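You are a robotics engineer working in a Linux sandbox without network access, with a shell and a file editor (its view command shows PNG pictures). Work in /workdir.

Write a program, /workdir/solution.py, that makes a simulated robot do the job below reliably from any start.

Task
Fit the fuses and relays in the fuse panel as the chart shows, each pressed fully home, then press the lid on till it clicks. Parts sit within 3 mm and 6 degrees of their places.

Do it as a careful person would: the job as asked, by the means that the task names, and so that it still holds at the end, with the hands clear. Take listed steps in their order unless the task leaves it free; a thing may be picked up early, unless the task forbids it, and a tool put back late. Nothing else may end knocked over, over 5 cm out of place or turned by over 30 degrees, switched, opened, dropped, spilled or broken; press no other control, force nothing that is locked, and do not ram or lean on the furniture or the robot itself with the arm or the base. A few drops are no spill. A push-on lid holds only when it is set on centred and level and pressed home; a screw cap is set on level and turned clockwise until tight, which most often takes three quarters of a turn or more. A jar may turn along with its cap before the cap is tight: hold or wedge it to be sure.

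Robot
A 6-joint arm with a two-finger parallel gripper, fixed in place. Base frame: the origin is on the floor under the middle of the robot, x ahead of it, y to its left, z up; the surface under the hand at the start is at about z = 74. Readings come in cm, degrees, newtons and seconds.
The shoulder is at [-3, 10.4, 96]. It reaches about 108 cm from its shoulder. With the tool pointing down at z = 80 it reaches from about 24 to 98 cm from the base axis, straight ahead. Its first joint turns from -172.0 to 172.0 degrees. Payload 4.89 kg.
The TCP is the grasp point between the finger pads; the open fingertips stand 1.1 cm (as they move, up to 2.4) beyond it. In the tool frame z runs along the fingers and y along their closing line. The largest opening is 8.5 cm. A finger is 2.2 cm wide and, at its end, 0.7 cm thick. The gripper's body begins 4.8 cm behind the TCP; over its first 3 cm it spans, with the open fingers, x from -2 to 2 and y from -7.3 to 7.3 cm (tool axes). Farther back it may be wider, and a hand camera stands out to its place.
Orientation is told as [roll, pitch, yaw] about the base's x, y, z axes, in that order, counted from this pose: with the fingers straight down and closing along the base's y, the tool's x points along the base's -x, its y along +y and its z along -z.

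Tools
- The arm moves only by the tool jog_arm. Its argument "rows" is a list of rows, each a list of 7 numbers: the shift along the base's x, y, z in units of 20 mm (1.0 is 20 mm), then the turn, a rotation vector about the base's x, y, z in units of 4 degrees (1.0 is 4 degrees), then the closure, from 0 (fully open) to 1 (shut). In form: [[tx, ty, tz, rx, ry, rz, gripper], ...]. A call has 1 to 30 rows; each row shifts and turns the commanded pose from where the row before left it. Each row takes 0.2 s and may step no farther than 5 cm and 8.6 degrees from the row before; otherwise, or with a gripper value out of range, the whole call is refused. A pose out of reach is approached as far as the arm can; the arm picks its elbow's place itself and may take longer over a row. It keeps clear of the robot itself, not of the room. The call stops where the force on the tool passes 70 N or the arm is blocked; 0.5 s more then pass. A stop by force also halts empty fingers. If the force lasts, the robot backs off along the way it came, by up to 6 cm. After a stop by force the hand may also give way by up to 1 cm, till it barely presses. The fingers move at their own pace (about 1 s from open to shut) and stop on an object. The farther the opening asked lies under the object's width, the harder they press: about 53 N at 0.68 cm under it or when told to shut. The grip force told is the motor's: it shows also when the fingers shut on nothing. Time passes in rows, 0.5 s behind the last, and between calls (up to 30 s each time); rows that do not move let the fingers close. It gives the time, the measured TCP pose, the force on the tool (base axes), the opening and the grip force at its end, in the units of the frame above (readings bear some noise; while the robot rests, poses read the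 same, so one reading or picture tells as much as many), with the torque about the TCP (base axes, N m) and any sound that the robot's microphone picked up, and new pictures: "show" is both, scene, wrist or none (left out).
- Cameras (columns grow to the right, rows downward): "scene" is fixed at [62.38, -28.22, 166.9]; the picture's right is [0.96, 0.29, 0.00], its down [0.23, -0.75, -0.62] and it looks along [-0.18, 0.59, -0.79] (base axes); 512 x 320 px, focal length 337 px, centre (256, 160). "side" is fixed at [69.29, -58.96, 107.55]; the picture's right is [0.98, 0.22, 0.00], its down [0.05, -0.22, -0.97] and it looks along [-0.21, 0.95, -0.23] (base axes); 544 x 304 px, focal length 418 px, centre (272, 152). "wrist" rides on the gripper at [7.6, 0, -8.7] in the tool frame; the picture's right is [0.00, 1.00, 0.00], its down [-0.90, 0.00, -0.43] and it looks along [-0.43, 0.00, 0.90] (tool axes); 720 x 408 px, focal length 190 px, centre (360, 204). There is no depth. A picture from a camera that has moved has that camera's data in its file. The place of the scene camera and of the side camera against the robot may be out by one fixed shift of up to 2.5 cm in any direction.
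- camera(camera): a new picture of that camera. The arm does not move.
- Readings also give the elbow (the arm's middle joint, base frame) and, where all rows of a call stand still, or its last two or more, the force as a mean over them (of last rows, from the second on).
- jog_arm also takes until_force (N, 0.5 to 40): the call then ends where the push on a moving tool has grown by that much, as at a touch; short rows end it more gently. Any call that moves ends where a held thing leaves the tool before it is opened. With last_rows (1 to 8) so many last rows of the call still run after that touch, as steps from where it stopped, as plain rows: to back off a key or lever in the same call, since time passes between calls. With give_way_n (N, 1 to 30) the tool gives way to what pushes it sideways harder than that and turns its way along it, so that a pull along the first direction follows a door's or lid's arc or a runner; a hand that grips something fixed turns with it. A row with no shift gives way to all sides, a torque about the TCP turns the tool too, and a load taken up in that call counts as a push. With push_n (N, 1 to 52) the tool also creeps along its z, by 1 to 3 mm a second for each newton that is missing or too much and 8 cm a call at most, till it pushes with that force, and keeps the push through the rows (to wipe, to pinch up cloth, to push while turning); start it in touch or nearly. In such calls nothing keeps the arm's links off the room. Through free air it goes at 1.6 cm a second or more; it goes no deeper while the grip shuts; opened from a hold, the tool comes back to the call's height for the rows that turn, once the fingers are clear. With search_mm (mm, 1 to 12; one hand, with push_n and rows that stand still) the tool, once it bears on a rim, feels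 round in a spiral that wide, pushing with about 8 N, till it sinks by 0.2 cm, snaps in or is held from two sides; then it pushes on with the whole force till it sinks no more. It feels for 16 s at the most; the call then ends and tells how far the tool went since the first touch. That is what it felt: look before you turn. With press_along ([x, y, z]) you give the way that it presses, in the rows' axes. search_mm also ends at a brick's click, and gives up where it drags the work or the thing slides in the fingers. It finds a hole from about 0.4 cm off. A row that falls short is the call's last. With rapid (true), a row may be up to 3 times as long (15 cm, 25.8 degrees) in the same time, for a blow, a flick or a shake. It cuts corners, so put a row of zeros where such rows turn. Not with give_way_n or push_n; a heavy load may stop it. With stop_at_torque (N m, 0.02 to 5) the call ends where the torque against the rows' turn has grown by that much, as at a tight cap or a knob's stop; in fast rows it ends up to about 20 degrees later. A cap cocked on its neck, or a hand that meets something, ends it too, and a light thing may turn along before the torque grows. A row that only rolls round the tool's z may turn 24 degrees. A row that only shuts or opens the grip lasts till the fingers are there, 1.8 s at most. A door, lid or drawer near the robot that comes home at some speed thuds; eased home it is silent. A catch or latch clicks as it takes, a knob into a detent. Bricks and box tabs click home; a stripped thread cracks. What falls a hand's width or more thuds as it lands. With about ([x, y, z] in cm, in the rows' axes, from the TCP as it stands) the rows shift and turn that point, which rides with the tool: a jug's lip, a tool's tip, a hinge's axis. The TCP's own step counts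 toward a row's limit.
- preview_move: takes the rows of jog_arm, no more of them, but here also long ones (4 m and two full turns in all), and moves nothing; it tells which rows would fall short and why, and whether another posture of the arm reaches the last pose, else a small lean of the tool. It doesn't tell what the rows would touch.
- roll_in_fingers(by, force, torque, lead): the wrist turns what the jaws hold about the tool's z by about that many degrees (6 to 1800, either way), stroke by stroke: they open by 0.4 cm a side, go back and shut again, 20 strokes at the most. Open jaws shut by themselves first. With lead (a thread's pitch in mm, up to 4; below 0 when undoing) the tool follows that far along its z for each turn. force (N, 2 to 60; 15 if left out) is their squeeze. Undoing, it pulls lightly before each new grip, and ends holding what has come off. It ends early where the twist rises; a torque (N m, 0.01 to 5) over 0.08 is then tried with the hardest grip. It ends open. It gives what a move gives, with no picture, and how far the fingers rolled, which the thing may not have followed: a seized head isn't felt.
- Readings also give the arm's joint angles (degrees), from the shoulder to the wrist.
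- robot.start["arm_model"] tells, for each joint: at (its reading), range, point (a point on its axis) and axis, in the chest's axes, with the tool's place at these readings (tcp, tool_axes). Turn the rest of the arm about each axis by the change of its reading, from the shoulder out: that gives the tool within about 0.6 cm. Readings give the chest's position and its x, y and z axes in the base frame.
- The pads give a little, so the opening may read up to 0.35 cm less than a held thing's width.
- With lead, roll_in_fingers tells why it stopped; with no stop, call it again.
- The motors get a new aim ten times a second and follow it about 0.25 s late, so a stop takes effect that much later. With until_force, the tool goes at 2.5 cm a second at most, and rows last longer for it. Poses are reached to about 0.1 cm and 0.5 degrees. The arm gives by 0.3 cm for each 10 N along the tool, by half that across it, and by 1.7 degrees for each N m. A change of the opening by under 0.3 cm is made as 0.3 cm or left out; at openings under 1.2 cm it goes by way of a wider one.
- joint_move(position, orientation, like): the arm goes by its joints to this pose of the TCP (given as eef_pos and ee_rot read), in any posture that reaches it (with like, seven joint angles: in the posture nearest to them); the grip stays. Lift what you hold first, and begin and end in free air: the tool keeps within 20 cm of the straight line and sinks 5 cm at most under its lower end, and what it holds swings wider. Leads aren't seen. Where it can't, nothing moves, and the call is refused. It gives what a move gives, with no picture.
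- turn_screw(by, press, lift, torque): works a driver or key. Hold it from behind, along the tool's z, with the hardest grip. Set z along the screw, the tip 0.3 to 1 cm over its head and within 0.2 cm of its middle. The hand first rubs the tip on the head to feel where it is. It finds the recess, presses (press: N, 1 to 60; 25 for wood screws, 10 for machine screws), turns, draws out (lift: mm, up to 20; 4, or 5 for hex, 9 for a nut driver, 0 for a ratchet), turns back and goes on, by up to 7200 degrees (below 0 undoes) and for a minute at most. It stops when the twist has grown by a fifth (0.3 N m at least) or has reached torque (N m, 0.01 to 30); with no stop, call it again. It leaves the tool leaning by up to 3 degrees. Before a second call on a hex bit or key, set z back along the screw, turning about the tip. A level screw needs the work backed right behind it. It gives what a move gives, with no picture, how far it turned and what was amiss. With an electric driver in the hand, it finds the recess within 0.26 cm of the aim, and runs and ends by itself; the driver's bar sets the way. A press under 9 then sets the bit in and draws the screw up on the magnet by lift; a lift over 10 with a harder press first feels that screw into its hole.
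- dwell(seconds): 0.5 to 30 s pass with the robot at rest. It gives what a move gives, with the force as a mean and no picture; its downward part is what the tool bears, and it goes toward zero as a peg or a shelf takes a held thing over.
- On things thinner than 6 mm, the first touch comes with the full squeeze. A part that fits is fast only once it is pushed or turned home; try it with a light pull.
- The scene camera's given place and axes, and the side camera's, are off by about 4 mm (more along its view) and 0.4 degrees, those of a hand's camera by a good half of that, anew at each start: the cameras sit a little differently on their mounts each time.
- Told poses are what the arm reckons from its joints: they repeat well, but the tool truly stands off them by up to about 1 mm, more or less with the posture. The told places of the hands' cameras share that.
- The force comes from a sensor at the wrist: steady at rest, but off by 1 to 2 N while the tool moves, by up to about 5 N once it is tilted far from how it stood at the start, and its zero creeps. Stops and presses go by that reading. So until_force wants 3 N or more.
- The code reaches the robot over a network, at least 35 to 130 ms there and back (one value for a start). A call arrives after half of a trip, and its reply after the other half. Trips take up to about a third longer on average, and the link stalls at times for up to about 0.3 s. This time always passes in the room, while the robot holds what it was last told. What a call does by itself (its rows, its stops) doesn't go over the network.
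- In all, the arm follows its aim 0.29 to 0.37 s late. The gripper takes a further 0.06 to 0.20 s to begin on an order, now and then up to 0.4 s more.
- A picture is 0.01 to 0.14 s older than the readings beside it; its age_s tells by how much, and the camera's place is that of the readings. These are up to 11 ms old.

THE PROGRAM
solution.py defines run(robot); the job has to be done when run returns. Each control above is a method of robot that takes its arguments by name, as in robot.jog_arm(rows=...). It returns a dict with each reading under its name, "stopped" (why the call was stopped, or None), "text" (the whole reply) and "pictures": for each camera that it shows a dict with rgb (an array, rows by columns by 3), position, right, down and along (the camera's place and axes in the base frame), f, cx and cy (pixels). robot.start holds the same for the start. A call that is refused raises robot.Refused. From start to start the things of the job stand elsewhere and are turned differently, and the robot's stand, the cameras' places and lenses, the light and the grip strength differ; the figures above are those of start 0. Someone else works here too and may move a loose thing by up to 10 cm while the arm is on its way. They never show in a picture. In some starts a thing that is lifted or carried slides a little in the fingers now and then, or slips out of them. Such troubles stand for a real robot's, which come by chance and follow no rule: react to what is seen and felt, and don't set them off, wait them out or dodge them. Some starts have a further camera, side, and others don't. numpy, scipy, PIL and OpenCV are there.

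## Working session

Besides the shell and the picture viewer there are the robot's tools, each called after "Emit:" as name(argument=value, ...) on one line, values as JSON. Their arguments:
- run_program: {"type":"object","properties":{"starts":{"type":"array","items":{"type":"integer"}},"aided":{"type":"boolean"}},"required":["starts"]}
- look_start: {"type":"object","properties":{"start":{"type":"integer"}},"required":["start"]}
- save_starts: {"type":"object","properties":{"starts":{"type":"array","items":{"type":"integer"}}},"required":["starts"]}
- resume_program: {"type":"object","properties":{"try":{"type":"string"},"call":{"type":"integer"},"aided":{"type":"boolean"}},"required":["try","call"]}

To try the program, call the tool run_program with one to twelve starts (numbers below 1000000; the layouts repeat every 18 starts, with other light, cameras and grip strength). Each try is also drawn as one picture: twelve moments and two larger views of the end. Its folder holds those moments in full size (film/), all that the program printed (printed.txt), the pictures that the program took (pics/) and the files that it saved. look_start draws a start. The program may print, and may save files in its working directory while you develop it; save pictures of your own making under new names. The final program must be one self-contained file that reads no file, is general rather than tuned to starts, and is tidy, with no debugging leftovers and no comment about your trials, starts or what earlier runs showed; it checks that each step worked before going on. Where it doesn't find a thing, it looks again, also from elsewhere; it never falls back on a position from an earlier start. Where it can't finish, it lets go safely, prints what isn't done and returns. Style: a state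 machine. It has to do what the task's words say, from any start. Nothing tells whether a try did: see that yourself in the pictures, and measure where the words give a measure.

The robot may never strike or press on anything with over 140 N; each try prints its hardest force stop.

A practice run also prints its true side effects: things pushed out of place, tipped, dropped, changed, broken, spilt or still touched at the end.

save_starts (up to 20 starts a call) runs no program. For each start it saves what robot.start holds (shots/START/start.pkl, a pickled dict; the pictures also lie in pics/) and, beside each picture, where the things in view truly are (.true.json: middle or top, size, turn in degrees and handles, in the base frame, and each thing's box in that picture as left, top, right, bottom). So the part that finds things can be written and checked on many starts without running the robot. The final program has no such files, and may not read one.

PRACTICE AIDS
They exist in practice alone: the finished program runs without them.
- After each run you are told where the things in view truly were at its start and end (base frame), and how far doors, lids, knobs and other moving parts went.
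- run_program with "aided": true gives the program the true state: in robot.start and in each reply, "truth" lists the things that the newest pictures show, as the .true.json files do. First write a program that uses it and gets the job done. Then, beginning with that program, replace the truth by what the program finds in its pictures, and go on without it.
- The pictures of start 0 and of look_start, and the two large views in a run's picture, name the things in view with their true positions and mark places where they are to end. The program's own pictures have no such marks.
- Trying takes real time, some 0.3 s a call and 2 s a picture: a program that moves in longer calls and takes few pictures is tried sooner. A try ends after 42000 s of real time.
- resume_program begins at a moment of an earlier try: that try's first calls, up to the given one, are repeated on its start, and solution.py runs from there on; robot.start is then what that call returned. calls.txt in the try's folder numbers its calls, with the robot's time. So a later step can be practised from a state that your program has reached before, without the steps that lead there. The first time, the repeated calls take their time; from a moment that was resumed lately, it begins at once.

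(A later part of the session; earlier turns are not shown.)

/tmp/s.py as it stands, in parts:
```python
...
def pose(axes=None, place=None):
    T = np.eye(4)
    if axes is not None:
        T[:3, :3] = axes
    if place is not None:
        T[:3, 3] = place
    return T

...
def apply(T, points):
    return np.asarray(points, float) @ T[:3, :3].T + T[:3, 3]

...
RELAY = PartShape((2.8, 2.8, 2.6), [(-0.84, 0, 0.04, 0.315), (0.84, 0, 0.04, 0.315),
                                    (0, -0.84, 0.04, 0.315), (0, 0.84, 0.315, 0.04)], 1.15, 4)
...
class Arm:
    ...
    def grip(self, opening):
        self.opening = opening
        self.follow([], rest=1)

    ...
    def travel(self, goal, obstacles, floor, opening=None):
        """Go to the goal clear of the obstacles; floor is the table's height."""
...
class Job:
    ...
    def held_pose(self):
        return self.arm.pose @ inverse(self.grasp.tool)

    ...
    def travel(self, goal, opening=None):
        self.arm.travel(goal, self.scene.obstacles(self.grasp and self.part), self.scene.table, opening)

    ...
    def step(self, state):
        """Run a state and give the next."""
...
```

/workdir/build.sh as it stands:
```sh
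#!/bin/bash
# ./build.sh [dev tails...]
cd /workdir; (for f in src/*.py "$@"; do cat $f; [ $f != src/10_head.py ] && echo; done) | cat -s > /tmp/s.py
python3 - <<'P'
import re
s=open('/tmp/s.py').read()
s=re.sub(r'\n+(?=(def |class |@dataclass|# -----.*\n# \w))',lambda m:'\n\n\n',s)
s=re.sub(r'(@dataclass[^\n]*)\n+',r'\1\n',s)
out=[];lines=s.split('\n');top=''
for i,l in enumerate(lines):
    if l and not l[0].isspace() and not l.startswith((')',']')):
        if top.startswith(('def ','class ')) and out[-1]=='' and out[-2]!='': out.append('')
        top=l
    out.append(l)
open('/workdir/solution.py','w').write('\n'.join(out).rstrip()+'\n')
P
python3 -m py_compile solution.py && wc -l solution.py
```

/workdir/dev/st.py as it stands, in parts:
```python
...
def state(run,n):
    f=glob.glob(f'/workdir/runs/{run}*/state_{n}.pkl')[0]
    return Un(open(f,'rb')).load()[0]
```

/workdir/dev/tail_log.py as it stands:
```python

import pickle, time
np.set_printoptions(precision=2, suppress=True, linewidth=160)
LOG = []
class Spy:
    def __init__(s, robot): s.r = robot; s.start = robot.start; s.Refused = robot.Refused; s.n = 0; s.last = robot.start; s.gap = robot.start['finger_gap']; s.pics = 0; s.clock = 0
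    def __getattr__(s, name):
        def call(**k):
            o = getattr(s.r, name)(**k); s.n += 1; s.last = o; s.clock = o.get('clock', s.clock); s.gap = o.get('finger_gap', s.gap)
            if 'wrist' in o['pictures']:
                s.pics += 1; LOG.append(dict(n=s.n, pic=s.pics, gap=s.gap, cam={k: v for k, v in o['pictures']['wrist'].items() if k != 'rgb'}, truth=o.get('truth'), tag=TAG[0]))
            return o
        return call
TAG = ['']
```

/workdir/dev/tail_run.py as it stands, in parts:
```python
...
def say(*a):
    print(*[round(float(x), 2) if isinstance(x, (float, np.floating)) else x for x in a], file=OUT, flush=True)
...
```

```bash
cd /workdir; cat src/10_head.py src/20_geometry.py src/45_finding.py; cat dev/sum.py dev/tr.sh
```

```text
"""Fit the fuses and relays in the fuse panel as the chart shows, then press the lid on.

Everything is found with the hand camera by fitting box models to its pictures. A lying part is
taken with a slanted hand and stood upright (a fuse in the rack, a relay on its pins), taken
again from above, lined up over its socket and pressed home. Lengths are in cm, angles in
degrees, forces in N; a pose is a 4x4 matrix.
"""
import itertools
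from collections import Counter
from contextlib import suppress
from dataclasses import dataclass, field, replace

import cv2
import numpy as np
from scipy.spatial.transform import Rotation


# ---------------------------------------------------------------------------------------------
# Geometry
# ---------------------------------------------------------------------------------------------

X, Y, Z = np.eye(3)


def unit(v):
    v = np.asarray(v, float)
    return v / np.maximum(np.linalg.norm(v, axis=-1, keepdims=True), 1e-12)


def cross(a, b):
    return np.array([a[1] * b[2] - a[2] * b[1], a[2] * b[0] - a[0] * b[2], a[0] * b[1] - a[1] * b[0]])


def pose(axes=None, place=None):
    T = np.eye(4)
    if axes is not None:
        T[:3, :3] = axes
    if place is not None:
        T[:3, 3] = place
    return T


def shift(x=0.0, y=0.0, z=0.0):
    return pose(place=(x, y, z))


def turn(axis, degrees):
    return pose(cv2.Rodrigues(unit(axis) * np.radians(degrees))[0])


def screw(step):
    """The pose for a small step: three shifts, then a rotation vector."""
    return pose(cv2.Rodrigues(np.radians(np.asarray(step[3:], float)))[0], step[:3])


def inverse(T):
    return pose(T[:3, :3].T, -T[:3, :3].T @ T[:3, 3])


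def apply(T, points):
    return np.asarray(points, float) @ T[:3, :3].T + T[:3, 3]


def rotation_between(A, B):
    """The rotation vector, in base axes, that turns pose A's axes into B's."""
    return Rotation.from_matrix(B[:3, :3] @ A[:3, :3].T).as_rotvec(degrees=True)


def gap_between(A, B):
    """How far two poses are apart: (distance, angle)."""
    return np.linalg.norm(A[:3, 3] - B[:3, 3]), np.linalg.norm(rotation_between(A, B))


def blend(A, B, share):
    spin = screw(np.r_[0, 0, 0, share * rotation_between(A, B)])
    return pose(spin[:3, :3] @ A[:3, :3], A[:3, 3] + share * (B[:3, 3] - A[:3, 3]))


def bearing(v):
    return np.degrees(np.arctan2(v[1], v[0]))


def angle_between(a, b):
    return np.degrees(np.arccos(np.clip(unit(a) @ unit(b), -1, 1)))


def align(a, b, about):
    """The least turn about a point that brings direction a onto b."""
    return shift(*about) @ turn(cross(a, b), angle_between(a, b)) @ shift(*-about)


def wrap(degrees):
    return (degrees + 180) % 360 - 180


SIGNS = np.array(list(itertools.product((-1, 1), repeat=3)), float)


class Boxes:
    """A set of oriented boxes, each with a margin that others have to keep from it."""

    def __init__(self, axes=(), middle=(), half=(), margin=0.0):
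        self.axes = np.reshape(np.asarray(axes, float), (-1, 3, 3))
        self.middle = np.reshape(np.asarray(middle, float), (-1, 3))
        self.half = np.reshape(np.asarray(half, float), (-1, 3))
        self.margin = np.zeros(len(self.half)) + margin

    @staticmethod
    def of(*spans, margin=0.0):
        """Upright boxes from spans (x0, x1, y0, y1, z0, z1)."""
        spans = np.reshape(np.asarray(spans, float), (-1, 3, 2))
        return Boxes([np.eye(3)] * len(spans), spans.mean(2), np.ptp(spans, axis=2) / 2, margin)

    def __len__(self):
        return len(self.half)

    def __getitem__(self, which):
        return Boxes(self.axes[which], self.middle[which], self.half[which], self.margin[which])

    def __add__(self, other):
        return Boxes(*(np.concatenate([getattr(self, name), getattr(other, name)])
                       for name in ("axes", "middle", "half", "margin")))

    def at(self, T, margin=0.0):
        return Boxes(T[:3, :3] @ self.axes, apply(T, self.middle), self.half, self.margin + margin)

    def above(self, z):
        """The boxes that reach over this height, the upright ones cut off there."""
        cut = np.where(self.axes[:, 2, 2] > 0.999, np.maximum(z - self.middle[:, 2] + self.half[:, 2], 0), 0)
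        step = np.outer(cut / 2, Z)
        return Boxes(self.axes, self.middle + step, self.half - step, self.margin)[self.half[:, 2] > cut / 2]

    def corners(self):
        return self.middle[:, None] + np.einsum("kij,knj->kni", self.axes, SIGNS * self.half[:, None])

    def distance(self, points):
        """The distance from each point to the nearest box."""
        local = np.einsum("nkj,kji->nki", np.reshape(points, (-1, 3))[:, None] - self.middle, self.axes)
        outside = np.linalg.norm(np.maximum(abs(local) - self.half, 0), axis=2)
        return outside.min(1, initial=np.inf)

    def hide(self, eye, points, reach=1.0):
        """Which of the sight lines from the eye to the points (or reach times as far) hit a box."""
        if not len(self) or not len(points):
            return np.zeros(len(points), bool)
        start = np.einsum("kj,kji->ki", eye - self.middle, self.axes)[:, None]
        ray = (points - eye) @ self.axes
        ray = np.where(abs(ray) < 1e-9, 1e-9, ray)
        half = np.maximum(self.half - 0.04, 0.005)[:, None]
        near, far = (-half - start) / ray, (half - start) / ray
        enter, leave = np.minimum(near, far).max(2), np.maximum(near, far).min(2)
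        return ((enter < leave) & (enter < reach) & (leave > 0)).any(0)

    def clearance(self, other, limit=2.0):
        """The least room between these boxes and the others, less their margins (at most limit)."""
        if not len(self) or not len(other):
            return limit
        offset = other.middle[None] - self.middle[:, None]
        margin = self.margin[:, None] + other.margin[None]
        local = np.einsum("abj,bji->abi", offset, other.axes)
        rough = np.linalg.norm(np.maximum(abs(local) - other.half, 0), axis=2)
        a, b = np.nonzero(rough - np.linalg.norm(self.half, axis=1)[:, None] - margin < limit)
        if not len(a):
            return limit
        mine, theirs = self.axes[a].transpose(0, 2, 1), other.axes[b].transpose(0, 2, 1)
        crossed = np.cross(mine[:, :, None], theirs[:, None]).reshape(-1, 9, 3)
        lines = unit(np.concatenate([mine, theirs, crossed, offset[a, b, None]], 1))
        room = (abs(lines @ offset[a, b, :, None])
                - abs(lines @ self.axes[a]) @ self.half[a, :, None]
                - abs(lines @ other.axes[b]) @ other.half[b, :, None])[..., 0]
        room[np.linalg.norm(lines, axis=2) < 0.5] = -np.inf
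        return min(limit, (room.max(1) - margin[a, b]).min())



def lowest(boxes):
    return boxes.corners()[..., 2].min()

# ---------------------------------------------------------------------------------------------
# Finding the panel, the chart and the lid
# ---------------------------------------------------------------------------------------------

PANEL_PROBES = [
    ("light", np.array([(x, y, SOCKET_TOP) for _, x, y in SOCKETS]), 1.0),
    ("light", np.vstack([level_points((21, 25, 29), (-4, 0, 4), RACK_TOP),
                         level_points((-32.8, -28, -23.2), (-4.5,), 1.6)]), 0.5),
    ("light", np.vstack([level_points((-9, -5.4, -1.8, 1.8, 5.4, 9), (-2.8, 0.8, -6.6), 3.4),
                         level_points((-5.4, 0, 5.4), (3.6,), 3.4)]), -0.8),
    ("light", np.vstack([level_points((-11.2, 11.2), (-6, -3, 0, 3, 6), DECK),
                         level_points((-8, -4, 0, 4, 8), (-6.3, 6.3), DECK)]), -1.0),
    ("light", level_points((-13.4, 13.4), (-6, -3, 0, 3, 6), 0.6), 0.5)]
CHART_PROBES = [
    ("vivid", apply(CHART_FACE, [(x + k * 2.0, y, 0) for x, y, _, _ in CHART_CELLS[:12] for k in (-1, 1)]), 1.0),
    ("paper", apply(CHART_FACE, np.vstack([level_points((-19.5, 19.5), (1.5, 8.5, 14, 21, 28), 0),
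                                           level_points((-15, -9, 9, 15), (4.5, 11.3, 17), 0)])), 1.0)]
LID_PROBES = [
    ("dark", np.vstack([level_points((-11.2, -5.5, 0, 5.5, 11.2), (-6.2, 6.2), z) for z in (0.6, 4.7)]
                       + [level_points((-11.2, 11.2), (0,), z) for z in (0.6, 4.7)]), 1.0),
    ("dark", np.vstack([level_points((-10, -3, 3, 10), (-8.6, 8.6), z) for z in (0, LID_TOP)]
                       + [level_points((-13.6, 13.6), (-5, 0, 5), z) for z in (0, LID_TOP)]), -1.0),
    ("edge", np.vstack([level_points((-11, -5.5, 0, 5.5, 11), (-7.1, 7.1), LID_TOP),
                        level_points((-12.1, 12.1), (-6, -2, 2, 6), LID_TOP),
                        level_points((-2.5, 2.5), (0,), RIB_TOP)]), 1.5),
    ("edge", level_points((-9.5, 9.5), (-4, -1, 1, 4), LID_TOP), -1.0)]


def yaws(first, last, step):
    return [turn(Z, yaw) for yaw in np.arange(first, last, step)]


def best_fit(shape, guesses, views, spread, screens=Boxes()):
    return max((fit_edges(shape, T, views, spread, screens, reaches=(10, 5, 3)) for T in guesses), key=Fit.firmness)


def slid(T, reach, step=0.9):
    """The pose moved to and fro along its length, where long or repeated edges leave a fit in doubt."""
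    return [T @ shift(x) for x in np.arange(-round(reach / step), reach / step + 0.5) * step]


def find_panel(views, middle):
    spread = (1.0, 1.0, 0.6, 0.05, 0.05, 4)
    guesses = coarse_search(views, PANEL_PROBES, yaws(0, 360, 6), grid(middle, 42, 1.2), keep=6, apart=2.0)
    return best_fit(PANEL, [T for guess in guesses for T in slid(guess, 2.7)], views, spread)


def find_chart(views, panel, hint=None):
    heading = bearing(panel[:3, 0])
    guesses = coarse_search(views, CHART_PROBES, yaws(heading - 60, heading + 61, 4),
                            grid(apply(panel, (0, 25, 0)), 28, 1.0), keep=4, apart=2.0)
    guesses = [T @ CHART_FACE for T in guesses] + ([] if hint is None else [hint])
    return best_fit(CHART, [T for guess in guesses for T in slid(guess, 6, 2)], views, (1.0, 1.0, 0.2, 0.3, 0.3, 3))


def find_lid(views, middle, reach, screens, hint=None):
    guesses = coarse_search(views, LID_PROBES, yaws(0, 180, 6), grid(middle, reach, 1.2), keep=5, screens=screens)
    guesses = [T for guess in guesses for T in slid(guess, 1.8)] + ([] if hint is None else slid(hint, 3.6))
    return best_fit(LID, guesses, views, (1.2, 1.2, 0.15, 0.05, 0.05, 5), screens)


def lid_facing(T, views):
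    """The lid's pose turned so that its lettering is on the half toward -y."""
    ink = np.zeros(2)
    for view, (half, side) in itertools.product(views, enumerate((-1, 1))):
        face = apply(T, np.stack(np.meshgrid(np.arange(-9, 9, 0.2), side * np.arange(1.5, 6, 0.2), [LID_TOP]), -1))[:, :, 0]
        grey = view.sample(view.rgb, view.project(face)).mean(2)
        shown = view.shows(face).reshape(grey.shape)
        ink[half] += (abs(grey - cv2.blur(grey, (7, 7))) * shown).sum() / (shown.sum() + 100)
    return T @ turn(Z, 180 * ink.argmax())


def calibrate(lens, views, panel):
    """Fit the panel's pose and the camera's true place on the hand together; gives the pose.

    In each round the panel is first fitted to every view alone, which tells which edge is which.
    """
    things = {PANEL: np.eye(4), **RACKS_ON_PANEL}
    spread = np.array([2, 2, 1, 0.02, 0.02, 2, 0.3, 0.3, 0.5, 0.3, 0.3, 0.3])
    lens.offset, gone = np.eye(4), np.zeros(12)
    for scatter in (0.9, 0.4):
        steps = scatter * np.vstack([np.zeros(3), np.eye(3), -np.eye(3), 2 * X, -2 * X, 0.7 * SIGNS])
        guesses = [panel @ shift(*step) for step in steps]
        alone = [best_fit(PANEL, guesses, [view], (0.8, 0.8, 0.6, 0.3, 0.3, 1.5)) for view in views]
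        for sweep in range(5):
            rows = []
            for (view, own), (shape, relative) in itertools.product(zip(views, alone), things.items()):
                if sweep > 0 or shape is PANEL:
                    T = panel if sweep else own.pose
                    edges = EdgeSamples(shape, T @ relative, view, PANEL.solid.at(T), 2.5)
                    offset, clear = edges.nearest()
                    offset += ((edges.points - apply(panel @ relative, shape.points[edges.index])) * edges.pull).sum(1)
                    weight = 0.1 * clear * edges.weight * (1 if sweep else ramp(own.firmness(), 0.3, 0.7))
                    rows.append(np.c_[edges.slopes(panel), -edges.slopes(view.camera), offset, weight])
            rows = np.vstack(rows)
            step = robust_step(rows[:, :12], rows[:, 12], rows[:, 13], gone, spread, (20, 5, 1.2, 0.7, 0.5))
            panel, lens.offset, gone = panel @ screw(step[:6]), lens.offset @ screw(step[6:]), gone + step
    return panel


def balance_white(lens, views, panel):
    """Measure the colour cast on the panel's grey deck."""
    lens.gains = np.ones(3)
    strips = [apply(panel, level_points(np.arange(-10, 11), (y,), DECK)) for y in (1.0, 6.0)]
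    greys = [view.colour_at(strip, PANEL.solid.at(panel)[3:]) for view in views for strip in strips]
    greys = [grey / grey.mean() for grey in greys if grey is not None]
    if greys:
        lens.gains = 1 / np.median(greys, 0)


def read_chart(view, chart):
    """The colour that the chart shows for each socket (None where it is hidden or unclear)."""
    paper, wanted = view.colour_at(apply(chart, level_points(np.arange(-15, 16, 6), (11.3, 17), 0))), []
    for (shape, _, _), (x, y, half_x, half_y) in zip(SOCKETS, CHART_CELLS):
        edge_x, edge_y = half_x - 0.5, half_y - 0.45
        edges = level_points((x - edge_x, x + edge_x), np.linspace(y - edge_y, y + edge_y, 7), 0)
        rgb = view.colour_at(apply(chart, edges))
        if rgb is None or paper is None:
            wanted.append(None)
        elif shape is RELAY and np.ptp(rgb / paper) < 0.2:
            wanted.append("black" if (rgb / paper).mean() < 0.65 else "white")
        else:
            likes = {name: colour_likeness(rgb[None, None], name)[0, 0] for name in COLOURS[shape] if name in HUES}
            wanted.append(max(likes, key=likes.get) if max(likes.values()) > 0.5 else None)
    return wanted
import sys,glob,re,collections,numpy as np
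np.set_printoptions(precision=2,suppress=True)
vec=lambda s:[float(x) for x in re.search(r'\[([^\]]*)\]',s).group(1).split()]
S=collections.defaultdict(list)
for r in sorted(glob.glob(f'/workdir/runs/{sys.argv[1]}_start*'),key=lambda r:int(r.split('start')[1])):
    L=open(r+'/trace.txt').read().split('\n'); c=collections.Counter(); kind=''; worst={}
    for l in L:
        m=re.match(r'(\d+) pic \d+ t \S+ (\w+)(?: (\w+) (\w+) set (\d+) mv (\d+))?',l)
        if m:
            c[m[2]]+=1; st=m[2]; kind=m[4] or kind
            if m[5] and (int(m[5])>2 or int(m[6])>3): worst[m[3]+' '+m[4]]=(int(m[5]),int(m[6]))
            continue
        w=l.split()
        if not w: continue
        if w[0] in('sought','pushed','touch') or w[0]=='rack': S[kind,' '.join(w[:2]) if w[1]=='touch' else w[0]].append(vec(l))
        if w[0]=='seated': S[w[2],'seated'].append([float(w[3]),float(w[4])])
        if w[0]=='hold': S[kind,'hold '+st].append(vec(l)+[float(w[-2])])
        if w[0]=='key' and kind=='relay': S[kind,'key'].append([float(w[1])])
        if w[0]=='blocked:': c['!'+' '.join(w[1:6])]+=1
        if w[0]=='pressed': c['pressed']+=1
    print(r.split('/')[-1],' '.join(f'{k}:{v}' for k,v in c.items() if k not in('choose','overview','calibrate','read_chart','finish','recover','take_lid','check_lid') or v>1 and k not in('choose','recover')),worst)
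if len(sys.argv)>2:
  for k,v in sorted(S.items()):
    v=np.array(v); print(k,len(v),'med',np.median(v,0),'min',v.min(0),'max',v.max(0))
#!/bin/bash
# tr.sh RUN START [grep pattern]: shortened trace
cut -c1-${W:-200} /workdir/runs/$1_start$2/trace.txt | sed -e 's/; the commanded pose is now the measured one//; s/the tool went since the first touch/went/; s/stopped in row [0-9]*: //g; s/stops so far: [0-9]*, the hardest at [0-9]* N *|* *//; s/it sank and bears again, or is held from two sides/SANK/; s/  */ /g; s/\[ /[/g'
```

```bash
cd /workdir; cat src/40_vision.py
```

```text
# ---------------------------------------------------------------------------------------------
# Fitting models to pictures
# ---------------------------------------------------------------------------------------------

# For each colour: its hue, how far that may stray, and the chroma from which it counts.
HUES = {"red": (1, 9, 0.13), "orange": (31, 13, 0.17), "brown": (21, 8, 0.14), "yellow": (57, 10, 0.13),
        "green": (130, 20, 0.11), "blue": (222, 10, 0.2), "purple": (268, 16, 0.12)}


class Lens:
    """What is known of the hand camera: its told place on the tool, its true offset from that, its colour cast."""

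    def __init__(self, start):
        model = start["arm_model"]
        tool = pose(np.transpose(model["tool_axes"]), start["eef_pos"])
        self.mount = inverse(tool) @ self.told_pose(start["pictures"]["wrist"])
        self.offset, self.gains = np.eye(4), np.ones(3)

    def balanced(self, rgb):
        """These colours without the cast; a channel that is near its top value has lost it already."""
        return np.float32(rgb * (1 + (self.gains - 1) * ramp(rgb, 255, 210)))

    @staticmethod
    def told_pose(picture):
        axes = np.transpose([picture[name] for name in ("right", "down", "along")])
        return pose(Rotation.from_matrix(axes).as_matrix(), picture["position"])


class View:
    """A picture from the hand camera."""

    def __init__(self, lens, picture, gap):
        self.lens, self.gap = lens, gap
        self.rgb = np.asarray(picture["rgb"], np.float32)
        self.f, self.centre = picture["f"], np.array([picture["cx"], picture["cy"]])
        self.size = np.array(self.rgb.shape[1::-1])
        self.told = lens.told_pose(picture)
        self.tool = self.told @ inverse(lens.mount)
        self.hand = (finger_boxes(gap) + PALM[:1]).at(self.tool)
        self.maps = {}

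    @property
    def camera(self):
        return self.told @ self.lens.offset

    @property
    def eye(self):
        return self.camera[:3, 3]

    def project(self, points):
        local = apply(inverse(self.camera), points)
        return local[..., :2] / np.maximum(local[..., 2:], 0.05) * self.f + self.centre

    def onto_level(self, pixels, z):
        """Where the sight lines through these pixels meet the level plane at z."""
        flat = (np.asarray(pixels, float) - self.centre) / self.f
        rays = np.concatenate([flat, np.ones_like(flat[..., :1])], -1) @ self.camera[:3, :3].T
        return self.eye + rays * (z - self.eye[2]) / np.minimum(rays[..., 2:], -1e-3)

    def shows(self, points, screens=Boxes(), border=4):
        """Which of the points are in the picture and not behind the hand or the screens."""
        points = np.reshape(points, (-1, 3))
        pixels = self.project(points)
        seen = ((pixels > border) & (pixels < self.size - border)).all(1)
        seen[seen] = ~(screens + self.hand).hide(self.eye, points[seen])
        return seen

    def sample(self, image, pixels):
        """The image's values at an array (rows by columns by 2) of pixel places."""
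        pixels = np.asarray(pixels - 0.5, np.float32)
        return cv2.remap(image, pixels[..., 0], pixels[..., 1], cv2.INTER_CUBIC,
                         borderMode=cv2.BORDER_REPLICATE)

    def colour_at(self, points, screens=Boxes()):
        """The middling colour at these points (None if most of them are hidden)."""
        shown = self.shows(points, screens, 2)
        if shown.mean() > 0.5:
            return self.lens.balanced(np.median(self.sample(self.rgb, self.project(points[shown])[None])[0], 0))

    def cover(self, boxes, grow=0):
        """A mask of the pixels that the boxes take up."""
        mask = np.zeros(self.rgb.shape[:2], np.uint8)
        first, second = np.triu_indices(8, 1)
        for corners in apply(inverse(self.camera), boxes.corners()):
            a, b = corners[first], corners[second]
            cut = (a[:, 2] > 1) != (b[:, 2] > 1)
            crossings = a[cut] + (b[cut] - a[cut]) * (1 - a[cut, 2:]) / (b[cut, 2:] - a[cut, 2:])
            front = np.vstack([corners[corners[:, 2] > 1], crossings])
            if len(front):
                pixels = front[:, :2] / front[:, 2:] * self.f + self.centre - 0.5
                cv2.fillConvexPoly(mask, cv2.convexHull(np.round(pixels).astype(np.int32)), 1)
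        return cv2.dilate(mask, np.ones((2 * grow + 1,) * 2, np.uint8)) > 0

    def likeness(self, name):
        """A map from 0 to 1 of how well each pixel fits this colour."""
        if name not in self.maps:
            self.maps[name] = colour_likeness(self.lens.balanced(cv2.GaussianBlur(self.rgb, (0, 0), 0.6)), name)
        return self.maps[name]

    def evidence(self, name, points, screens):
        """The likeness of a colour at an array of points, and whether each point shows."""
        pixels = self.project(points).astype(np.float32) - 0.5
        free = np.float32(~self.cover(self.hand + screens, 1))
        return [cv2.remap(image, pixels[..., 0], pixels[..., 1], cv2.INTER_LINEAR)
                for image in (self.likeness(name), free)]


def ramp(value, zero, one):
    return np.clip((value - zero) / (one - zero), 0, 1)


def standing_out(channel):
    """Each pixel's value over the middling value round it."""
    small = cv2.resize(np.uint8(channel * 255), None, fx=0.25, fy=0.25, interpolation=cv2.INTER_AREA)
    return channel / (cv2.resize(cv2.medianBlur(small, 31), channel.shape[::-1]) / np.float32(255) + 0.02)


def colour_likeness(rgb, name):
    """How well each pixel fits a colour. A black face that catches the light is as bright as the table, but greyer."""
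    if name == "edge":
        slope = np.linalg.norm(np.dstack(np.gradient(cv2.GaussianBlur(rgb, (0, 0), 1.0), axis=(0, 1))), axis=2)
        return np.exp(-cv2.distanceTransform(np.uint8(slope < 6), cv2.DIST_L2, 3) / 5)
    hue, saturation, value = cv2.split(cv2.cvtColor(np.float32(rgb / 255), cv2.COLOR_RGB2HSV))
    chroma = saturation * value
    if name in HUES:
        middle, width, least = HUES[name]
        strong = np.maximum(ramp(chroma, least, least + 0.08), ramp(saturation, 0.4, 0.55) * ramp(value, 0.08, 0.15))
        return strong * ramp(abs(wrap(hue - middle)), width + 5, width)
    if name == "white":
        return np.maximum(ramp(standing_out(value), 1.1, 1.35), ramp(value, 0.85, 0.95)) * ramp(saturation, 0.2, 0.12)
    if name == "black":
        brightness = standing_out(value)
        shaded = np.maximum(ramp(brightness, 0.5, 0.35), 0.5 * ramp(brightness, 0.9, 0.65)) * ramp(chroma, 0.1, 0.06)
        shining = ramp(standing_out(saturation), 0.55, 0.3) * ramp(brightness, 1.35, 1.15)
        black = np.float32(np.maximum(shaded, shining))
        return np.maximum(black, 0.8 * cv2.morphologyEx(black, cv2.MORPH_CLOSE, np.ones((11, 11), np.uint8)))
    return {"light": ramp(value, 0.25, 0.8),
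            "vivid": ramp(saturation, 0.2, 0.45) * ramp(value, 0.1, 0.2),
            "dark": ramp(value, 0.55, 0.25) * ramp(chroma, 0.15, 0.08),
            "paper": ramp(value, 0.5, 0.75) * ramp(saturation, 0.3, 0.15)}[name]


class EdgeSamples:
    """The contrast across each visible edge point of a model, up to reach pixels either way."""
    STEP = 0.5

    def __init__(self, shape, T, view, screens, reach):
        points = apply(T, shape.points)
        seen = view.shows(points, screens + shape.solid.at(T))
        self.view, self.index, self.points = view, np.nonzero(seen)[0], points[seen]
        axes = view.camera[:3, :3]
        local = (self.points - view.eye) @ axes
        plane = np.cross(local, shape.ways[seen] @ T[:3, :3].T @ axes)
        size = np.maximum(np.linalg.norm(plane[:, :2], axis=1, keepdims=True), 1e-6)
        across = plane[:, :2] / size
        self.pull = (plane / size * view.f / local[:, 2:]) @ axes.T
        self.weight = np.linalg.norm(plane, axis=1) / np.linalg.norm(local, axis=1)
        self.offsets = np.arange(-reach, reach + 1e-6, self.STEP)
        self.contrast = np.zeros((0, len(self.offsets)))
        if seen.any():
            steps = np.arange(-reach - self.STEP, reach + self.STEP + 1e-6, self.STEP)
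            line = view.project(self.points)[:, None] + steps[:, None] * across[:, None]
            along = (across[:, ::-1] * (-1, 1))[:, None]
            profile = sum(view.sample(view.rgb, line + k * along) for k in (-1, 0, 1)) / 3
            self.contrast = np.linalg.norm(profile[:, 2:] - profile[:, :-2], axis=2)

    def slopes(self, frame):
        """How the edge points move across their edges for a small screw step in this frame."""
        moment = np.cross(self.points - frame[:3, 3], self.pull) * np.pi / 180
        return np.hstack([self.pull @ frame[:3, :3], moment @ frame[:3, :3]])

    def ridges(self):
        """The contrast on a scale up to 1, in which a strong edge is no broader than a weak one."""
        if not len(self.contrast):
            return self.contrast
        top = cv2.dilate(self.contrast, np.ones((1, 7), np.uint8)) + 1e-6
        return (self.contrast / top) ** 3 * ramp(top, 5, 25)

    def nearest(self):
        """For each point the offset of the likeliest edge, and how clear that edge is (0 to 1)."""
        c = self.contrast
        peak = (c[:, 1:-1] >= c[:, :-2]) & (c[:, 1:-1] > c[:, 2:])
        merit = peak * c[:, 1:-1] * np.exp(-(self.offsets[1:-1] / self.offsets[-1]) ** 2 * 1.5)
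        rows, best = np.arange(len(c)), merit.argmax(1) + 1
        before, top, after = c[rows, best - 1], c[rows, best], c[rows, best + 1]
        fine = 0.5 * (before - after) / np.minimum(before - 2 * top + after, -1e-6)
        found = merit.max(1, initial=0) > 0
        return self.offsets[best] + self.STEP * np.clip(fine, -1, 1), found * ramp(top, 5, 25)


@dataclass
class Fit:
    """A model's pose as fitted, and the share of each visible edge point that the pictures bear out."""
    pose: np.ndarray
    ways: np.ndarray
    borne: np.ndarray
    weight: np.ndarray

    def support(self, which=True):
        weight = self.weight * which
        return float(weight @ self.borne / (weight.sum() + 3))

    def firmness(self):
        """The support of the lengthwise or of the crosswise edges, whichever is less."""
        across = abs(self.ways[:, 1]) > 0.9
        return min(self.support(across), self.support(~across))


def fit_edges(shape, guess, views, spread, screens=Boxes(), axes=None, reaches=(6, 3)):
    """Move a model from a guessed pose onto the edges in the views.

    spread holds the guess's uncertainty along and about the given axes (the base's if left out).
    For each of the reaches, poses are drawn and the best are kept; least squares then finish.
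    """
    spread = np.array(spread, float)
    frame = pose(axes, apply(guess, shape.middle))
    relative = inverse(frame) @ guess
    step = np.zeros(6)
    dice = np.random.default_rng(0)

    def look(reach):
        T = frame @ screw(step) @ relative
        samples = [EdgeSamples(shape, T, view, screens, reach) for view in views]
        here = frame @ shift(*step[:3])
        return (T, samples, np.vstack([s.slopes(here) for s in samples]),
                np.concatenate([s.weight for s in samples]))

    for reach in reaches:
        _, samples, slopes, weight = look(reach)
        if len(weight) < 10:
            break
        table = np.pad(np.vstack([s.ridges() for s in samples]), ((0, 0), (1, 1))) * weight[:, None]
        stiffness = slopes.T @ slopes / len(slopes) / (0.35 * reach) ** 2 + np.diag(spread ** -2)
        scatter, best = np.linalg.cholesky(np.linalg.inv(stiffness)), np.zeros(6)
        for scale in (1.0, 0.6, 0.35, 0.2):
            tries = best + np.vstack([np.zeros(6), scale * dice.standard_normal((200, 6)) @ scatter.T])
            column = np.clip((tries @ slopes.T + reach) / EdgeSamples.STEP + 1.5, 0, table.shape[1] - 1)
            merit = table[np.arange(len(table)), column.astype(int)].sum(1) / weight.sum()
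            best = tries[np.argmax(merit - 0.01 * (((step + tries) / spread) ** 2).sum(1))]
        step += best
    for reach in (2.5, 2.0, 2.0):
        _, samples, slopes, weight = look(reach)
        offset, clear = np.hstack([s.nearest() for s in samples])
        step += robust_step(slopes, offset, weight * clear, step, spread)
    T, samples, _, weight = look(2.0)
    offset, clear = np.hstack([s.nearest() for s in samples])
    return Fit(T, shape.ways[np.concatenate([s.index for s in samples])], clear * np.exp(-offset ** 2), weight)


def robust_step(slopes, offset, weight, so_far, spread, widths=(1.2, 0.7, 0.5)):
    """The step that best explains the edge offsets, given the way gone so far and its spread."""
    step = np.zeros(len(spread))
    for width in widths:
        trust = weight / (1 + ((offset - slopes @ step) / width) ** 2)
        step = np.linalg.solve(slopes.T @ (slopes * trust[:, None]) + np.diag(spread ** -2),
                               slopes.T @ (offset * trust) - so_far / spread ** 2)
    return step


def probe_scores(view, image, points, places):
    """The mean of an image under a set of points, for each place that the set is moved to."""
    camera = view.camera
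    local = ((points @ camera[:3, :3]).astype(np.float32)[None]
             + ((places - view.eye) @ camera[:3, :3]).astype(np.float32)[:, None])
    scale = view.f / np.maximum(local[..., 2], 0.05)
    column = np.clip(local[..., 0] * scale + (view.centre[0] + 1), 0, view.size[0] + 1).astype(np.int32)
    row = np.clip(local[..., 1] * scale + (view.centre[1] + 1), 0, view.size[1] + 1).astype(np.int32)
    return image[row, column].mean(1)


def coarse_search(views, probes, turns, places, keep=4, apart=3.0, screens=Boxes()):
    """The likeliest poses of a thing, from where its colours should and should not show.

    probes holds (colour, points in the thing's frame, weight); every turn is tried at every place.
    """
    scores = np.zeros((len(turns), len(places)))
    for view in views:
        hidden = view.cover(view.hand + screens)
        for colour, points, weight in probes:
            neutral = 0.3 if weight > 0 else 0.7
            image = np.pad(np.where(hidden, neutral, view.likeness(colour)), 1, constant_values=neutral)
            for k, T in enumerate(turns):
                scores[k] += weight * probe_scores(view, image, apply(T, points), places)
    found = []
    for flat in np.argsort(-scores, axis=None)[:2000]:
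        k, n = np.unravel_index(flat, scores.shape)
        T = shift(*places[n]) @ turns[k]
        if all(d > apart or a > 25 for d, a in (gap_between(T, other) for other in found)):
            found.append(T)
            if len(found) == keep:
                break
    return found


def grid(middle, reach, step):
    """Places on a level disc."""
    line = np.arange(-np.floor(reach / step), reach / step + 1e-6) * step
    return np.array([(x, y, 0) for x in line for y in line if np.hypot(x, y) <= reach + 1e-6]) + middle


def level_points(xs, ys, z):
    return np.array([(x, y, z) for x in xs for y in ys], float)
```

```bash
cd /workdir; cat > dev/chaos.py <<'E'
def STOP(job, robot): return robot.clock > 6000
DONE = set(); DICE = []
def STEP(job, state):
    if not DICE: DICE.append(np.random.default_rng(int(abs(job.arm.lens.mount.sum() + job.arm.pose.sum()) * 1e4) + 1))
    dice = DICE[0]
    if state.__name__ == 'insert' and id(job.part) not in DONE:
        DONE.add(id(job.part))
        if dice.random() < (0.75 if job.part.shape is RELAY else 0.2):
            x, y = [(dice.uniform(-38, -18), dice.uniform(-8, -1)), (dice.uniform(19, 31), dice.uniform(-7, 7)), (dice.uniform(-13, 13), dice.uniform(-7, 8)), (dice.uniform(-13, 13), dice.uniform(-7, 8))][dice.integers(4)]
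            T = job.held_pose.copy(); T[:3, 3] = apply(job.scene.panel, (x, y, 10.5))
            try:
                job.travel(T @ job.grasp.tool)
            except Blocked:
                return state
            say('   CHAOS drop', job.part.name, round(x, 1), round(y, 1))
            job.arm.grip(job.grasp.width + 2)
            return job.step(job.dropped)
    return job.step(state)
E
./build.sh dev/tail_log.py dev/tail_run.py dev/chaos.py
```

```text
2314 solution.py
```

Emit:
run_program(starts=[47,48,49,50,51,52], aided=true)

```text
start 47: the program ran to its end; ended at 4327 s after 1519 calls; force stops 0; side effects: none; picture: runs/018_start47/film.png
truly, at the start (base frame, cm): black relay middle [61.1, 56.8, 75.4], turned 116.0 degrees; brown relay middle [32.7, 41.3, 75.4], turned 25.0 degrees; purple relay middle [32.3, 49.3, 75.4], turned -149.0 degrees; white relay middle [52.7, 39.5, 76.0], turned 109.0 degrees; orange fuse middle [71.6, -0.2, 74.4], turned 25.0 degrees; green fuse middle [52.1, 27.8, 74.4], turned -128.0 degrees; blue fuse middle [78.6, 36.5, 74.4], turned -102.0 degrees; yellow fuse middle [85.5, 26.3, 74.5], turned 19.0 degrees; red fuse middle [84.2, 33.2, 74.4], turned -78.0 degrees; green fuse middle [105.1, 17.3, 74.4], turned 62.0 degrees; yellow fuse middle [102.5, 6.3, 74.4], turned 127.0 degrees; red fuse middle [95.6, 16.0, 74.5], turned 40.0 degrees; yellow fuse middle [63.6, 17.8, 74.4], turned 163.0 degrees; orange fuse middle [72.2, 43.1, 74.4], turned 117.0 degrees; green fuse middle [92.1, 21.4, 74.7], turned -171.0 degrees; blue fuse middle [79.9, -1.8, 74.4], turned 154.0 degrees
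truly, at the end (base frame, cm): 
Not finished: some parts could not be fitted. The lid is not on. Not fitted: black relay.
calls 1519 pics 441 wall 4046 cpu 880

start 48: the program ran to its end; ended at 3790 s after 1548 calls; force stops 0; side effects: none; picture: runs/018_start48/film.png
truly, at the start (base frame, cm): black relay middle [42.5, 28.5, 75.4], turned 129.0 degrees; brown relay middle [38.1, 14.9, 75.4], turned 37.0 degrees; purple relay middle [26.6, 57.6, 75.4], turned 110.0 degrees; white relay middle [29.6, 32.0, 75.4], turned 154.0 degrees; orange fuse middle [85.5, -4.8, 74.4], turned 1.0 degrees; green fuse middle [63.9, 1.4, 74.4], turned -27.0 degrees; blue fuse middle [72.2, 15.8, 75.0], turned 102.0 degrees; yellow fuse middle [48.8, 17.7, 74.4], turned 133.0 degrees; red fuse middle [87.7, 2.8, 74.4], turned -40.0 degrees; green fuse middle [80.4, 17.5, 74.8], turned -98.0 degrees; yellow fuse middle [73.0, -0.1, 74.8], turned -2.0 degrees; red fuse middle [53.2, 14.8, 74.4], turned -142.0 degrees; yellow fuse middle [67.9, 12.1, 75.1], turned 36.0 degrees; orange fuse middle [71.9, 28.0, 74.4], turned 21.0 degrees; green fuse middle [77.5, 23.5, 74.4], turned 119.0 degrees; blue fuse middle [55.7, 7.2, 74.4], turned -94.0 degrees
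truly, at the end (base frame, cm): black relay middle [56.9, 33.7, 79.1], turned -45.0 degrees; brown relay middle [60.7, 29.9, 79.1], turned -45.0 degrees; purple relay middle [64.6, 26.2, 79.2], turned -45.0 degrees; white relay middle [68.4, 22.3, 79.1], turned -46.0 degrees; orange fuse middle [53.0, 31.1, 78.9], turned 135.0 degrees; green fuse middle [65.7, 18.4, 78.9], turned 135.0 degrees; blue fuse middle [63.2, 15.9, 78.9], turned 135.0 degrees; yellow fuse middle [50.5, 28.6, 78.9], turned 135.0 degrees; red fuse middle [63.2, 20.9, 78.9], turned 135.0 degrees; green fuse middle [55.6, 28.6, 78.9], turned 135.0 degrees; yellow fuse middle [55.6, 23.5, 78.9], turned 135.0 degrees; red fuse middle [53.0, 26.0, 78.9], turned -45.0 degrees; yellow fuse middle [60.7, 23.5, 78.9], turned -45.0 degrees; green fuse middle [60.7, 18.4, 78.9], turned -45.0 degrees; blue fuse middle [58.1, 26.0, 78.9], turned -45.0 degrees; fuse panel lid middle [60.1, 25.5, 79.9], turned -45.0 degrees
All fuses and relays are in their sockets and the lid is on.
calls 1548 pics 367 wall 3359 cpu 384

start 49: the program ran to its end; ended at 2523 s after 1028 calls; force stops 0; side effects: none; picture: runs/018_start49/film.png
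truly, at the start (base frame, cm): black relay middle [41.8, 33.8, 75.4], turned 139.0 degrees; brown relay middle [39.5, 47.0, 75.4], turned -50.0 degrees; purple relay middle [31.1, 35.7, 75.4], turned 136.0 degrees; white relay middle [27.0, 53.5, 75.4], turned 4.0 degrees; orange fuse middle [47.1, 30.9, 74.4], turned -173.0 degrees; green fuse middle [55.3, 24.4, 74.4], turned -138.0 degrees; blue fuse middle [68.6, 18.5, 74.9], turned -54.0 degrees; yellow fuse middle [75.0, 37.7, 74.4], turned -110.0 degrees; red fuse middle [65.1, 9.4, 74.4], turned -26.0 degrees; green fuse middle [70.6, 35.1, 74.7], turned 71.0 degrees; yellow fuse middle [89.5, 26.4, 74.4], turned 147.0 degrees; red fuse middle [54.4, 31.9, 74.4], turned 19.0 degrees; yellow fuse middle [77.7, 15.4, 74.4], turned 62.0 degrees; orange fuse middle [69.2, 49.2, 74.4], turned 170.0 degrees; green fuse middle [71.7, 43.9, 74.4], turned 95.0 degrees; blue fuse middle [62.2, 54.5, 74.4], turned 89.0 degrees
truly, at the end (base frame, cm): black relay middle [53.4, 51.4, 79.2], turned -45.0 degrees; brown relay middle [57.2, 47.5, 79.2], turned -45.0 degrees; purple relay middle [61.0, 43.7, 79.2], turned -45.0 degrees; white relay middle [64.9, 39.9, 79.2], turned -45.0 degrees; orange fuse middle [49.5, 48.8, 78.9], turned 135.0 degrees; green fuse middle [62.2, 36.1, 78.9], turned -45.0 degrees; blue fuse middle [59.7, 33.5, 78.9], turned 135.0 degrees; yellow fuse middle [47.0, 46.2, 78.9], turned 135.0 degrees; red fuse middle [59.7, 38.6, 78.9], turned -45.0 degrees; green fuse middle [57.1, 36.1, 78.9], turned -45.0 degrees; yellow fuse middle [57.1, 41.2, 78.9], turned -45.0 degrees; red fuse middle [49.5, 43.7, 78.9], turned 135.0 degrees; yellow fuse middle [52.1, 41.1, 78.9], turned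 135.0 degrees; orange fuse middle [54.6, 38.6, 78.9], turned -45.0 degrees; green fuse middle [52.1, 46.2, 78.9], turned 135.0 degrees; fuse panel lid middle [56.6, 43.1, 79.9], turned -45.0 degrees
All fuses and relays are in their sockets and the lid is on.
calls 1028 pics 236 wall 2064 cpu 227

start 50: the program ran to its end; ended at 2582 s after 1083 calls; force stops 0; side effects: none; picture: runs/018_start50/film.png
truly, at the start (base frame, cm): black relay middle [39.6, 15.2, 75.4], turned -84.0 degrees; brown relay middle [24.7, 47.9, 75.4], turned -119.0 degrees; purple relay middle [50.5, 34.1, 75.6], turned 45.0 degrees; white relay middle [45.4, 20.4, 75.4], turned 161.0 degrees; orange fuse middle [91.5, -1.5, 74.4], turned -175.0 degrees; green fuse middle [67.6, 34.7, 74.4], turned 38.0 degrees; blue fuse middle [76.9, 14.4, 75.2], turned 165.0 degrees; yellow fuse middle [89.0, 15.7, 74.4], turned 176.0 degrees; red fuse middle [92.2, 10.6, 74.4], turned 146.0 degrees; green fuse middle [69.7, -10.3, 74.4], turned -165.0 degrees; yellow fuse middle [72.7, 30.3, 74.4], turned -32.0 degrees; red fuse middle [86.1, 11.6, 74.9], turned -133.0 degrees; yellow fuse middle [80.6, 21.2, 74.4], turned 50.0 degrees; orange fuse middle [64.8, -4.7, 74.4], turned 149.0 degrees; green fuse middle [80.9, -10.0, 74.4], turned -115.0 degrees; blue fuse middle [57.4, 13.9, 74.4], turned -174.0 degrees
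truly, at the end (base frame, cm): black relay middle [60.5, 30.1, 79.2], turned -45.0 degrees; brown relay middle [64.3, 26.3, 79.2], turned -45.0 degrees; purple relay middle [68.1, 22.6, 79.1], turned -45.0 degrees; white relay middle [71.9, 18.8, 79.1], turned -45.0 degrees; orange fuse middle [56.6, 27.6, 78.9], turned 135.0 degrees; blue fuse middle [66.8, 12.3, 78.9], turned -45.0 degrees; yellow fuse middle [64.2, 20.0, 78.9], turned -45.0 degrees; red fuse middle [66.7, 17.4, 78.9], turned 135.0 degrees; green fuse middle [59.1, 25.0, 78.9], turned 135.0 degrees; yellow fuse middle [54.0, 25.0, 78.9], turned 135.0 degrees; red fuse middle [56.6, 22.5, 78.9], turned 135.0 degrees; yellow fuse middle [59.1, 19.9, 78.9], turned 135.0 degrees; orange fuse middle [61.6, 17.4, 78.9], turned -45.0 degrees; green fuse middle [69.3, 14.9, 78.9], turned -45.0 degrees; blue fuse middle [61.7, 22.5, 78.9], turned -45.0 degrees; fuse panel lid middle [63.6, 21.9, 79.9], turned -45.0 degrees
All fuses and relays are in their sockets and the lid is on.
calls 1083 pics 245 wall 2109 cpu 231

start 51: the program ran to its end; ended at 2909 s after 1225 calls; force stops 0; side effects: none; picture: runs/018_start51/film.png
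truly, at the start (base frame, cm): black relay middle [25.9, 35.3, 75.4], turned 63.0 degrees; brown relay middle [35.7, 45.7, 75.4], turned 75.0 degrees; purple relay middle [41.1, 23.4, 75.4], turned 63.0 degrees; white relay middle [53.2, 55.5, 75.4], turned -152.0 degrees; orange fuse middle [57.7, 1.2, 74.4], turned -160.0 degrees; green fuse middle [39.8, 34.2, 74.4], turned 84.0 degrees; blue fuse middle [74.5, 11.5, 74.4], turned 54.0 degrees; yellow fuse middle [49.7, 25.0, 74.4], turned -28.0 degrees; red fuse middle [60.4, 20.9, 74.8], turned -138.0 degrees; green fuse middle [73.4, 36.5, 74.4], turned 149.0 degrees; yellow fuse middle [61.4, 49.0, 74.4], turned -6.0 degrees; red fuse middle [66.7, 40.5, 74.4], turned 45.0 degrees; yellow fuse middle [53.0, 20.0, 74.4], turned -96.0 degrees; orange fuse middle [85.4, 25.5, 74.4], turned -66.0 degrees; green fuse middle [52.3, 10.8, 74.4], turned -85.0 degrees; blue fuse middle [80.6, 30.9, 74.4], turned 61.0 degrees
truly, at the end (base frame, cm): black relay middle [49.9, 47.9, 79.2], turned -45.0 degrees; brown relay middle [53.6, 44.0, 79.2], turned -45.0 degrees; purple relay middle [57.5, 40.2, 79.2], turned -45.0 degrees; white relay middle [61.3, 36.5, 79.2], turned -45.0 degrees; orange fuse middle [46.0, 45.2, 78.9], turned 135.0 degrees; green fuse middle [53.6, 32.5, 78.9], turned -45.0 degrees; blue fuse middle [51.1, 40.2, 78.9], turned 135.0 degrees; yellow fuse middle [48.5, 37.6, 78.9], turned 135.0 degrees; red fuse middle [56.1, 35.1, 78.9], turned 135.0 degrees; green fuse middle [48.5, 42.7, 78.9], turned 135.0 degrees; yellow fuse middle [43.4, 42.7, 78.9], turned 135.0 degrees; red fuse middle [46.0, 40.2, 78.9], turned 135.0 degrees; yellow fuse middle [53.6, 37.6, 78.9], turned 135.0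 degrees; orange fuse middle [51.1, 35.1, 78.9], turned -45.0 degrees; green fuse middle [58.7, 32.5, 78.9], turned 135.0 degrees; blue fuse middle [56.2, 30.0, 78.9], turned 135.0 degrees
All fuses and relays are in their sockets and the lid is on.
calls 1225 pics 297 wall 2374 cpu 247

start 52: the program ran to its end; ended at 3979 s after 1647 calls; force stops 0; side effects: none; picture: runs/018_start52/film.png
truly, at the start (base frame, cm): black relay middle [48.6, 23.5, 75.4], turned 41.0 degrees; brown relay middle [53.3, 49.5, 75.4], turned -22.0 degrees; purple relay middle [36.3, 37.4, 75.4], turned -103.0 degrees; white relay middle [29.3, 64.2, 75.4], turned -102.0 degrees; orange fuse middle [58.2, 11.0, 74.4], turned -82.0 degrees; green fuse middle [59.9, 17.8, 74.4], turned 148.0 degrees; blue fuse middle [62.5, 6.5, 74.4], turned 56.0 degrees; yellow fuse middle [66.8, 12.5, 74.8], turned -178.0 degrees; red fuse middle [74.9, 5.0, 74.9], turned -75.0 degrees; green fuse middle [82.1, -6.4, 74.4], turned 15.0 degrees; yellow fuse middle [68.5, 2.3, 74.4], turned -9.0 degrees; red fuse middle [93.0, 6.1, 74.4], turned -156.0 degrees; yellow fuse middle [71.7, 14.5, 74.7], turned 176.0 degrees; orange fuse middle [75.9, 32.8, 74.4], turned -36.0 degrees; green fuse middle [84.0, 20.8, 74.8], turned -61.0 degrees; blue fuse middle [81.0, 29.2, 74.4], turned -156.0 degrees
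truly, at the end (base frame, cm): black relay middle [60.5, 37.3, 79.1], turned -45.0 degrees; brown relay middle [64.3, 33.5, 79.2], turned -45.0 degrees; purple relay middle [68.1, 29.6, 79.2], turned -45.0 degrees; white relay middle [71.9, 25.8, 79.2], turned -45.0 degrees; orange fuse middle [61.7, 24.5, 78.9], turned -45.0 degrees; green fuse middle [64.2, 21.9, 78.9], turned 135.0 degrees; blue fuse middle [61.7, 29.5, 78.9], turned -45.0 degrees; yellow fuse middle [59.1, 27.0, 78.9], turned 135.0 degrees; red fuse middle [56.6, 29.5, 78.9], turned -45.0 degrees; green fuse middle [69.3, 21.9, 78.9], turned -45.0 degrees; yellow fuse middle [64.2, 27.0, 78.9], turned -45.0 degrees; red fuse middle [66.8, 24.5, 78.9], turned -45.0 degrees; yellow fuse middle [54.0, 32.1, 78.9], turned -45.0 degrees; orange fuse middle [56.6, 34.6, 78.9], turned -45.0 degrees; green fuse middle [59.1, 32.1, 78.9], turned -45.0 degrees; blue fuse middle [66.8, 19.4, 78.9], turned -45.0 degrees
All fuses and relays are in their sockets and the lid is on.
calls 1647 pics 409 wall 3478 cpu 361
```

```bash
cd /workdir; python3 dev/sum.py 018; grep -c CHAOS runs/018_*/trace.txt; grep -n CHAOS runs/018_start47/trace.txt
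```

```text
018_start47 read_chart:2 survey:5 inspect:95 take:79 lay:14 stand:21 insert:21 confirm:15 search:24 !stopped in row 8: the:1 dropped:3 !stopped in row 27: the:1 !stopped in row 4: the:1 drag:1 {'white relay': (1, 4), 'yellow fuse': (1, 6), 'black relay': (12, 1), 'purple relay': (1, 6)}
018_start48 read_chart:2 survey:1 inspect:80 take:77 lay:17 stand:30 insert:29 search:14 drag:2 confirm:17 !stopped in row 7: the:1 dropped:3 !stopped in row 5: the:1 !stopped in row 20: the:1 pressed:1 check_panel:1 find_lid:2 take_lid:2 set_lid:2 put_back:1 {'green fuse': (1, 4), 'yellow fuse': (3, 6), 'blue fuse': (2, 5), 'white relay': (1, 5), 'brown relay': (3, 8), 'red fuse': (1, 6), 'purple relay': (2, 7), 'black relay': (6, 5)}
018_start49 read_chart:2 survey:1 inspect:55 take:54 drag:1 lay:12 stand:19 insert:19 confirm:16 search:4 check_panel:1 find_lid:1 set_lid:1 {'brown relay': (1, 5), 'white relay': (1, 5), 'purple relay': (1, 5), 'blue fuse': (3, 4)}
018_start50 read_chart:2 survey:1 inspect:55 take:55 stand:22 insert:21 search:5 confirm:16 lay:11 !the place is not free:1 put_back:1 check_panel:1 find_lid:1 set_lid:1 {'blue fuse': (1, 6), 'black relay': (1, 5), 'green fuse': (1, 5), 'brown relay': (3, 6)}
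018_start51 read_chart:2 survey:2 inspect:64 take:61 lay:12 stand:24 insert:23 confirm:16 search:10 drag:2 check_panel:1 find_lid:1 set_lid:1 {'white relay': (1, 6), 'purple relay': (1, 5), 'blue fuse': (1, 5), 'brown relay': (1, 5), 'red fuse': (3, 5), 'green fuse': (3, 5)}
018_start52 read_chart:2 survey:4 inspect:81 take:78 lay:17 stand:30 !the fingers lost their hold:2 dropped:7 search:20 insert:30 confirm:17 pressed:3 !stopped in row 6: the:1 !stopped in row 7: the:1 !stopped in row 19: the:1 !the arm fell short:2 put_back:2 drag:1 !stopped in row 22: the:1 !stopped in row 8: the:1 check_panel:1 find_lid:1 set_lid:1 {'yellow fuse': (1, 4), 'green fuse': (1, 5), 'orange fuse': (3, 5), 'purple relay': (1, 5), 'brown relay': (2, 5)}
runs/018_start47/trace.txt:5
runs/018_start48/trace.txt:8
runs/018_start49/trace.txt:3
runs/018_start50/trace.txt:5
runs/018_start51/trace.txt:7
runs/018_start52/trace.txt:10
59:   CHAOS drop white relay 21.4 -6.3
241:   CHAOS drop yellow fuse -23.6 -6.8
371:   CHAOS drop black relay -37.3 -6.6
403:   CHAOS drop green fuse -1.3 -1.1
579:   CHAOS drop purple relay -35.7 -1.3
```

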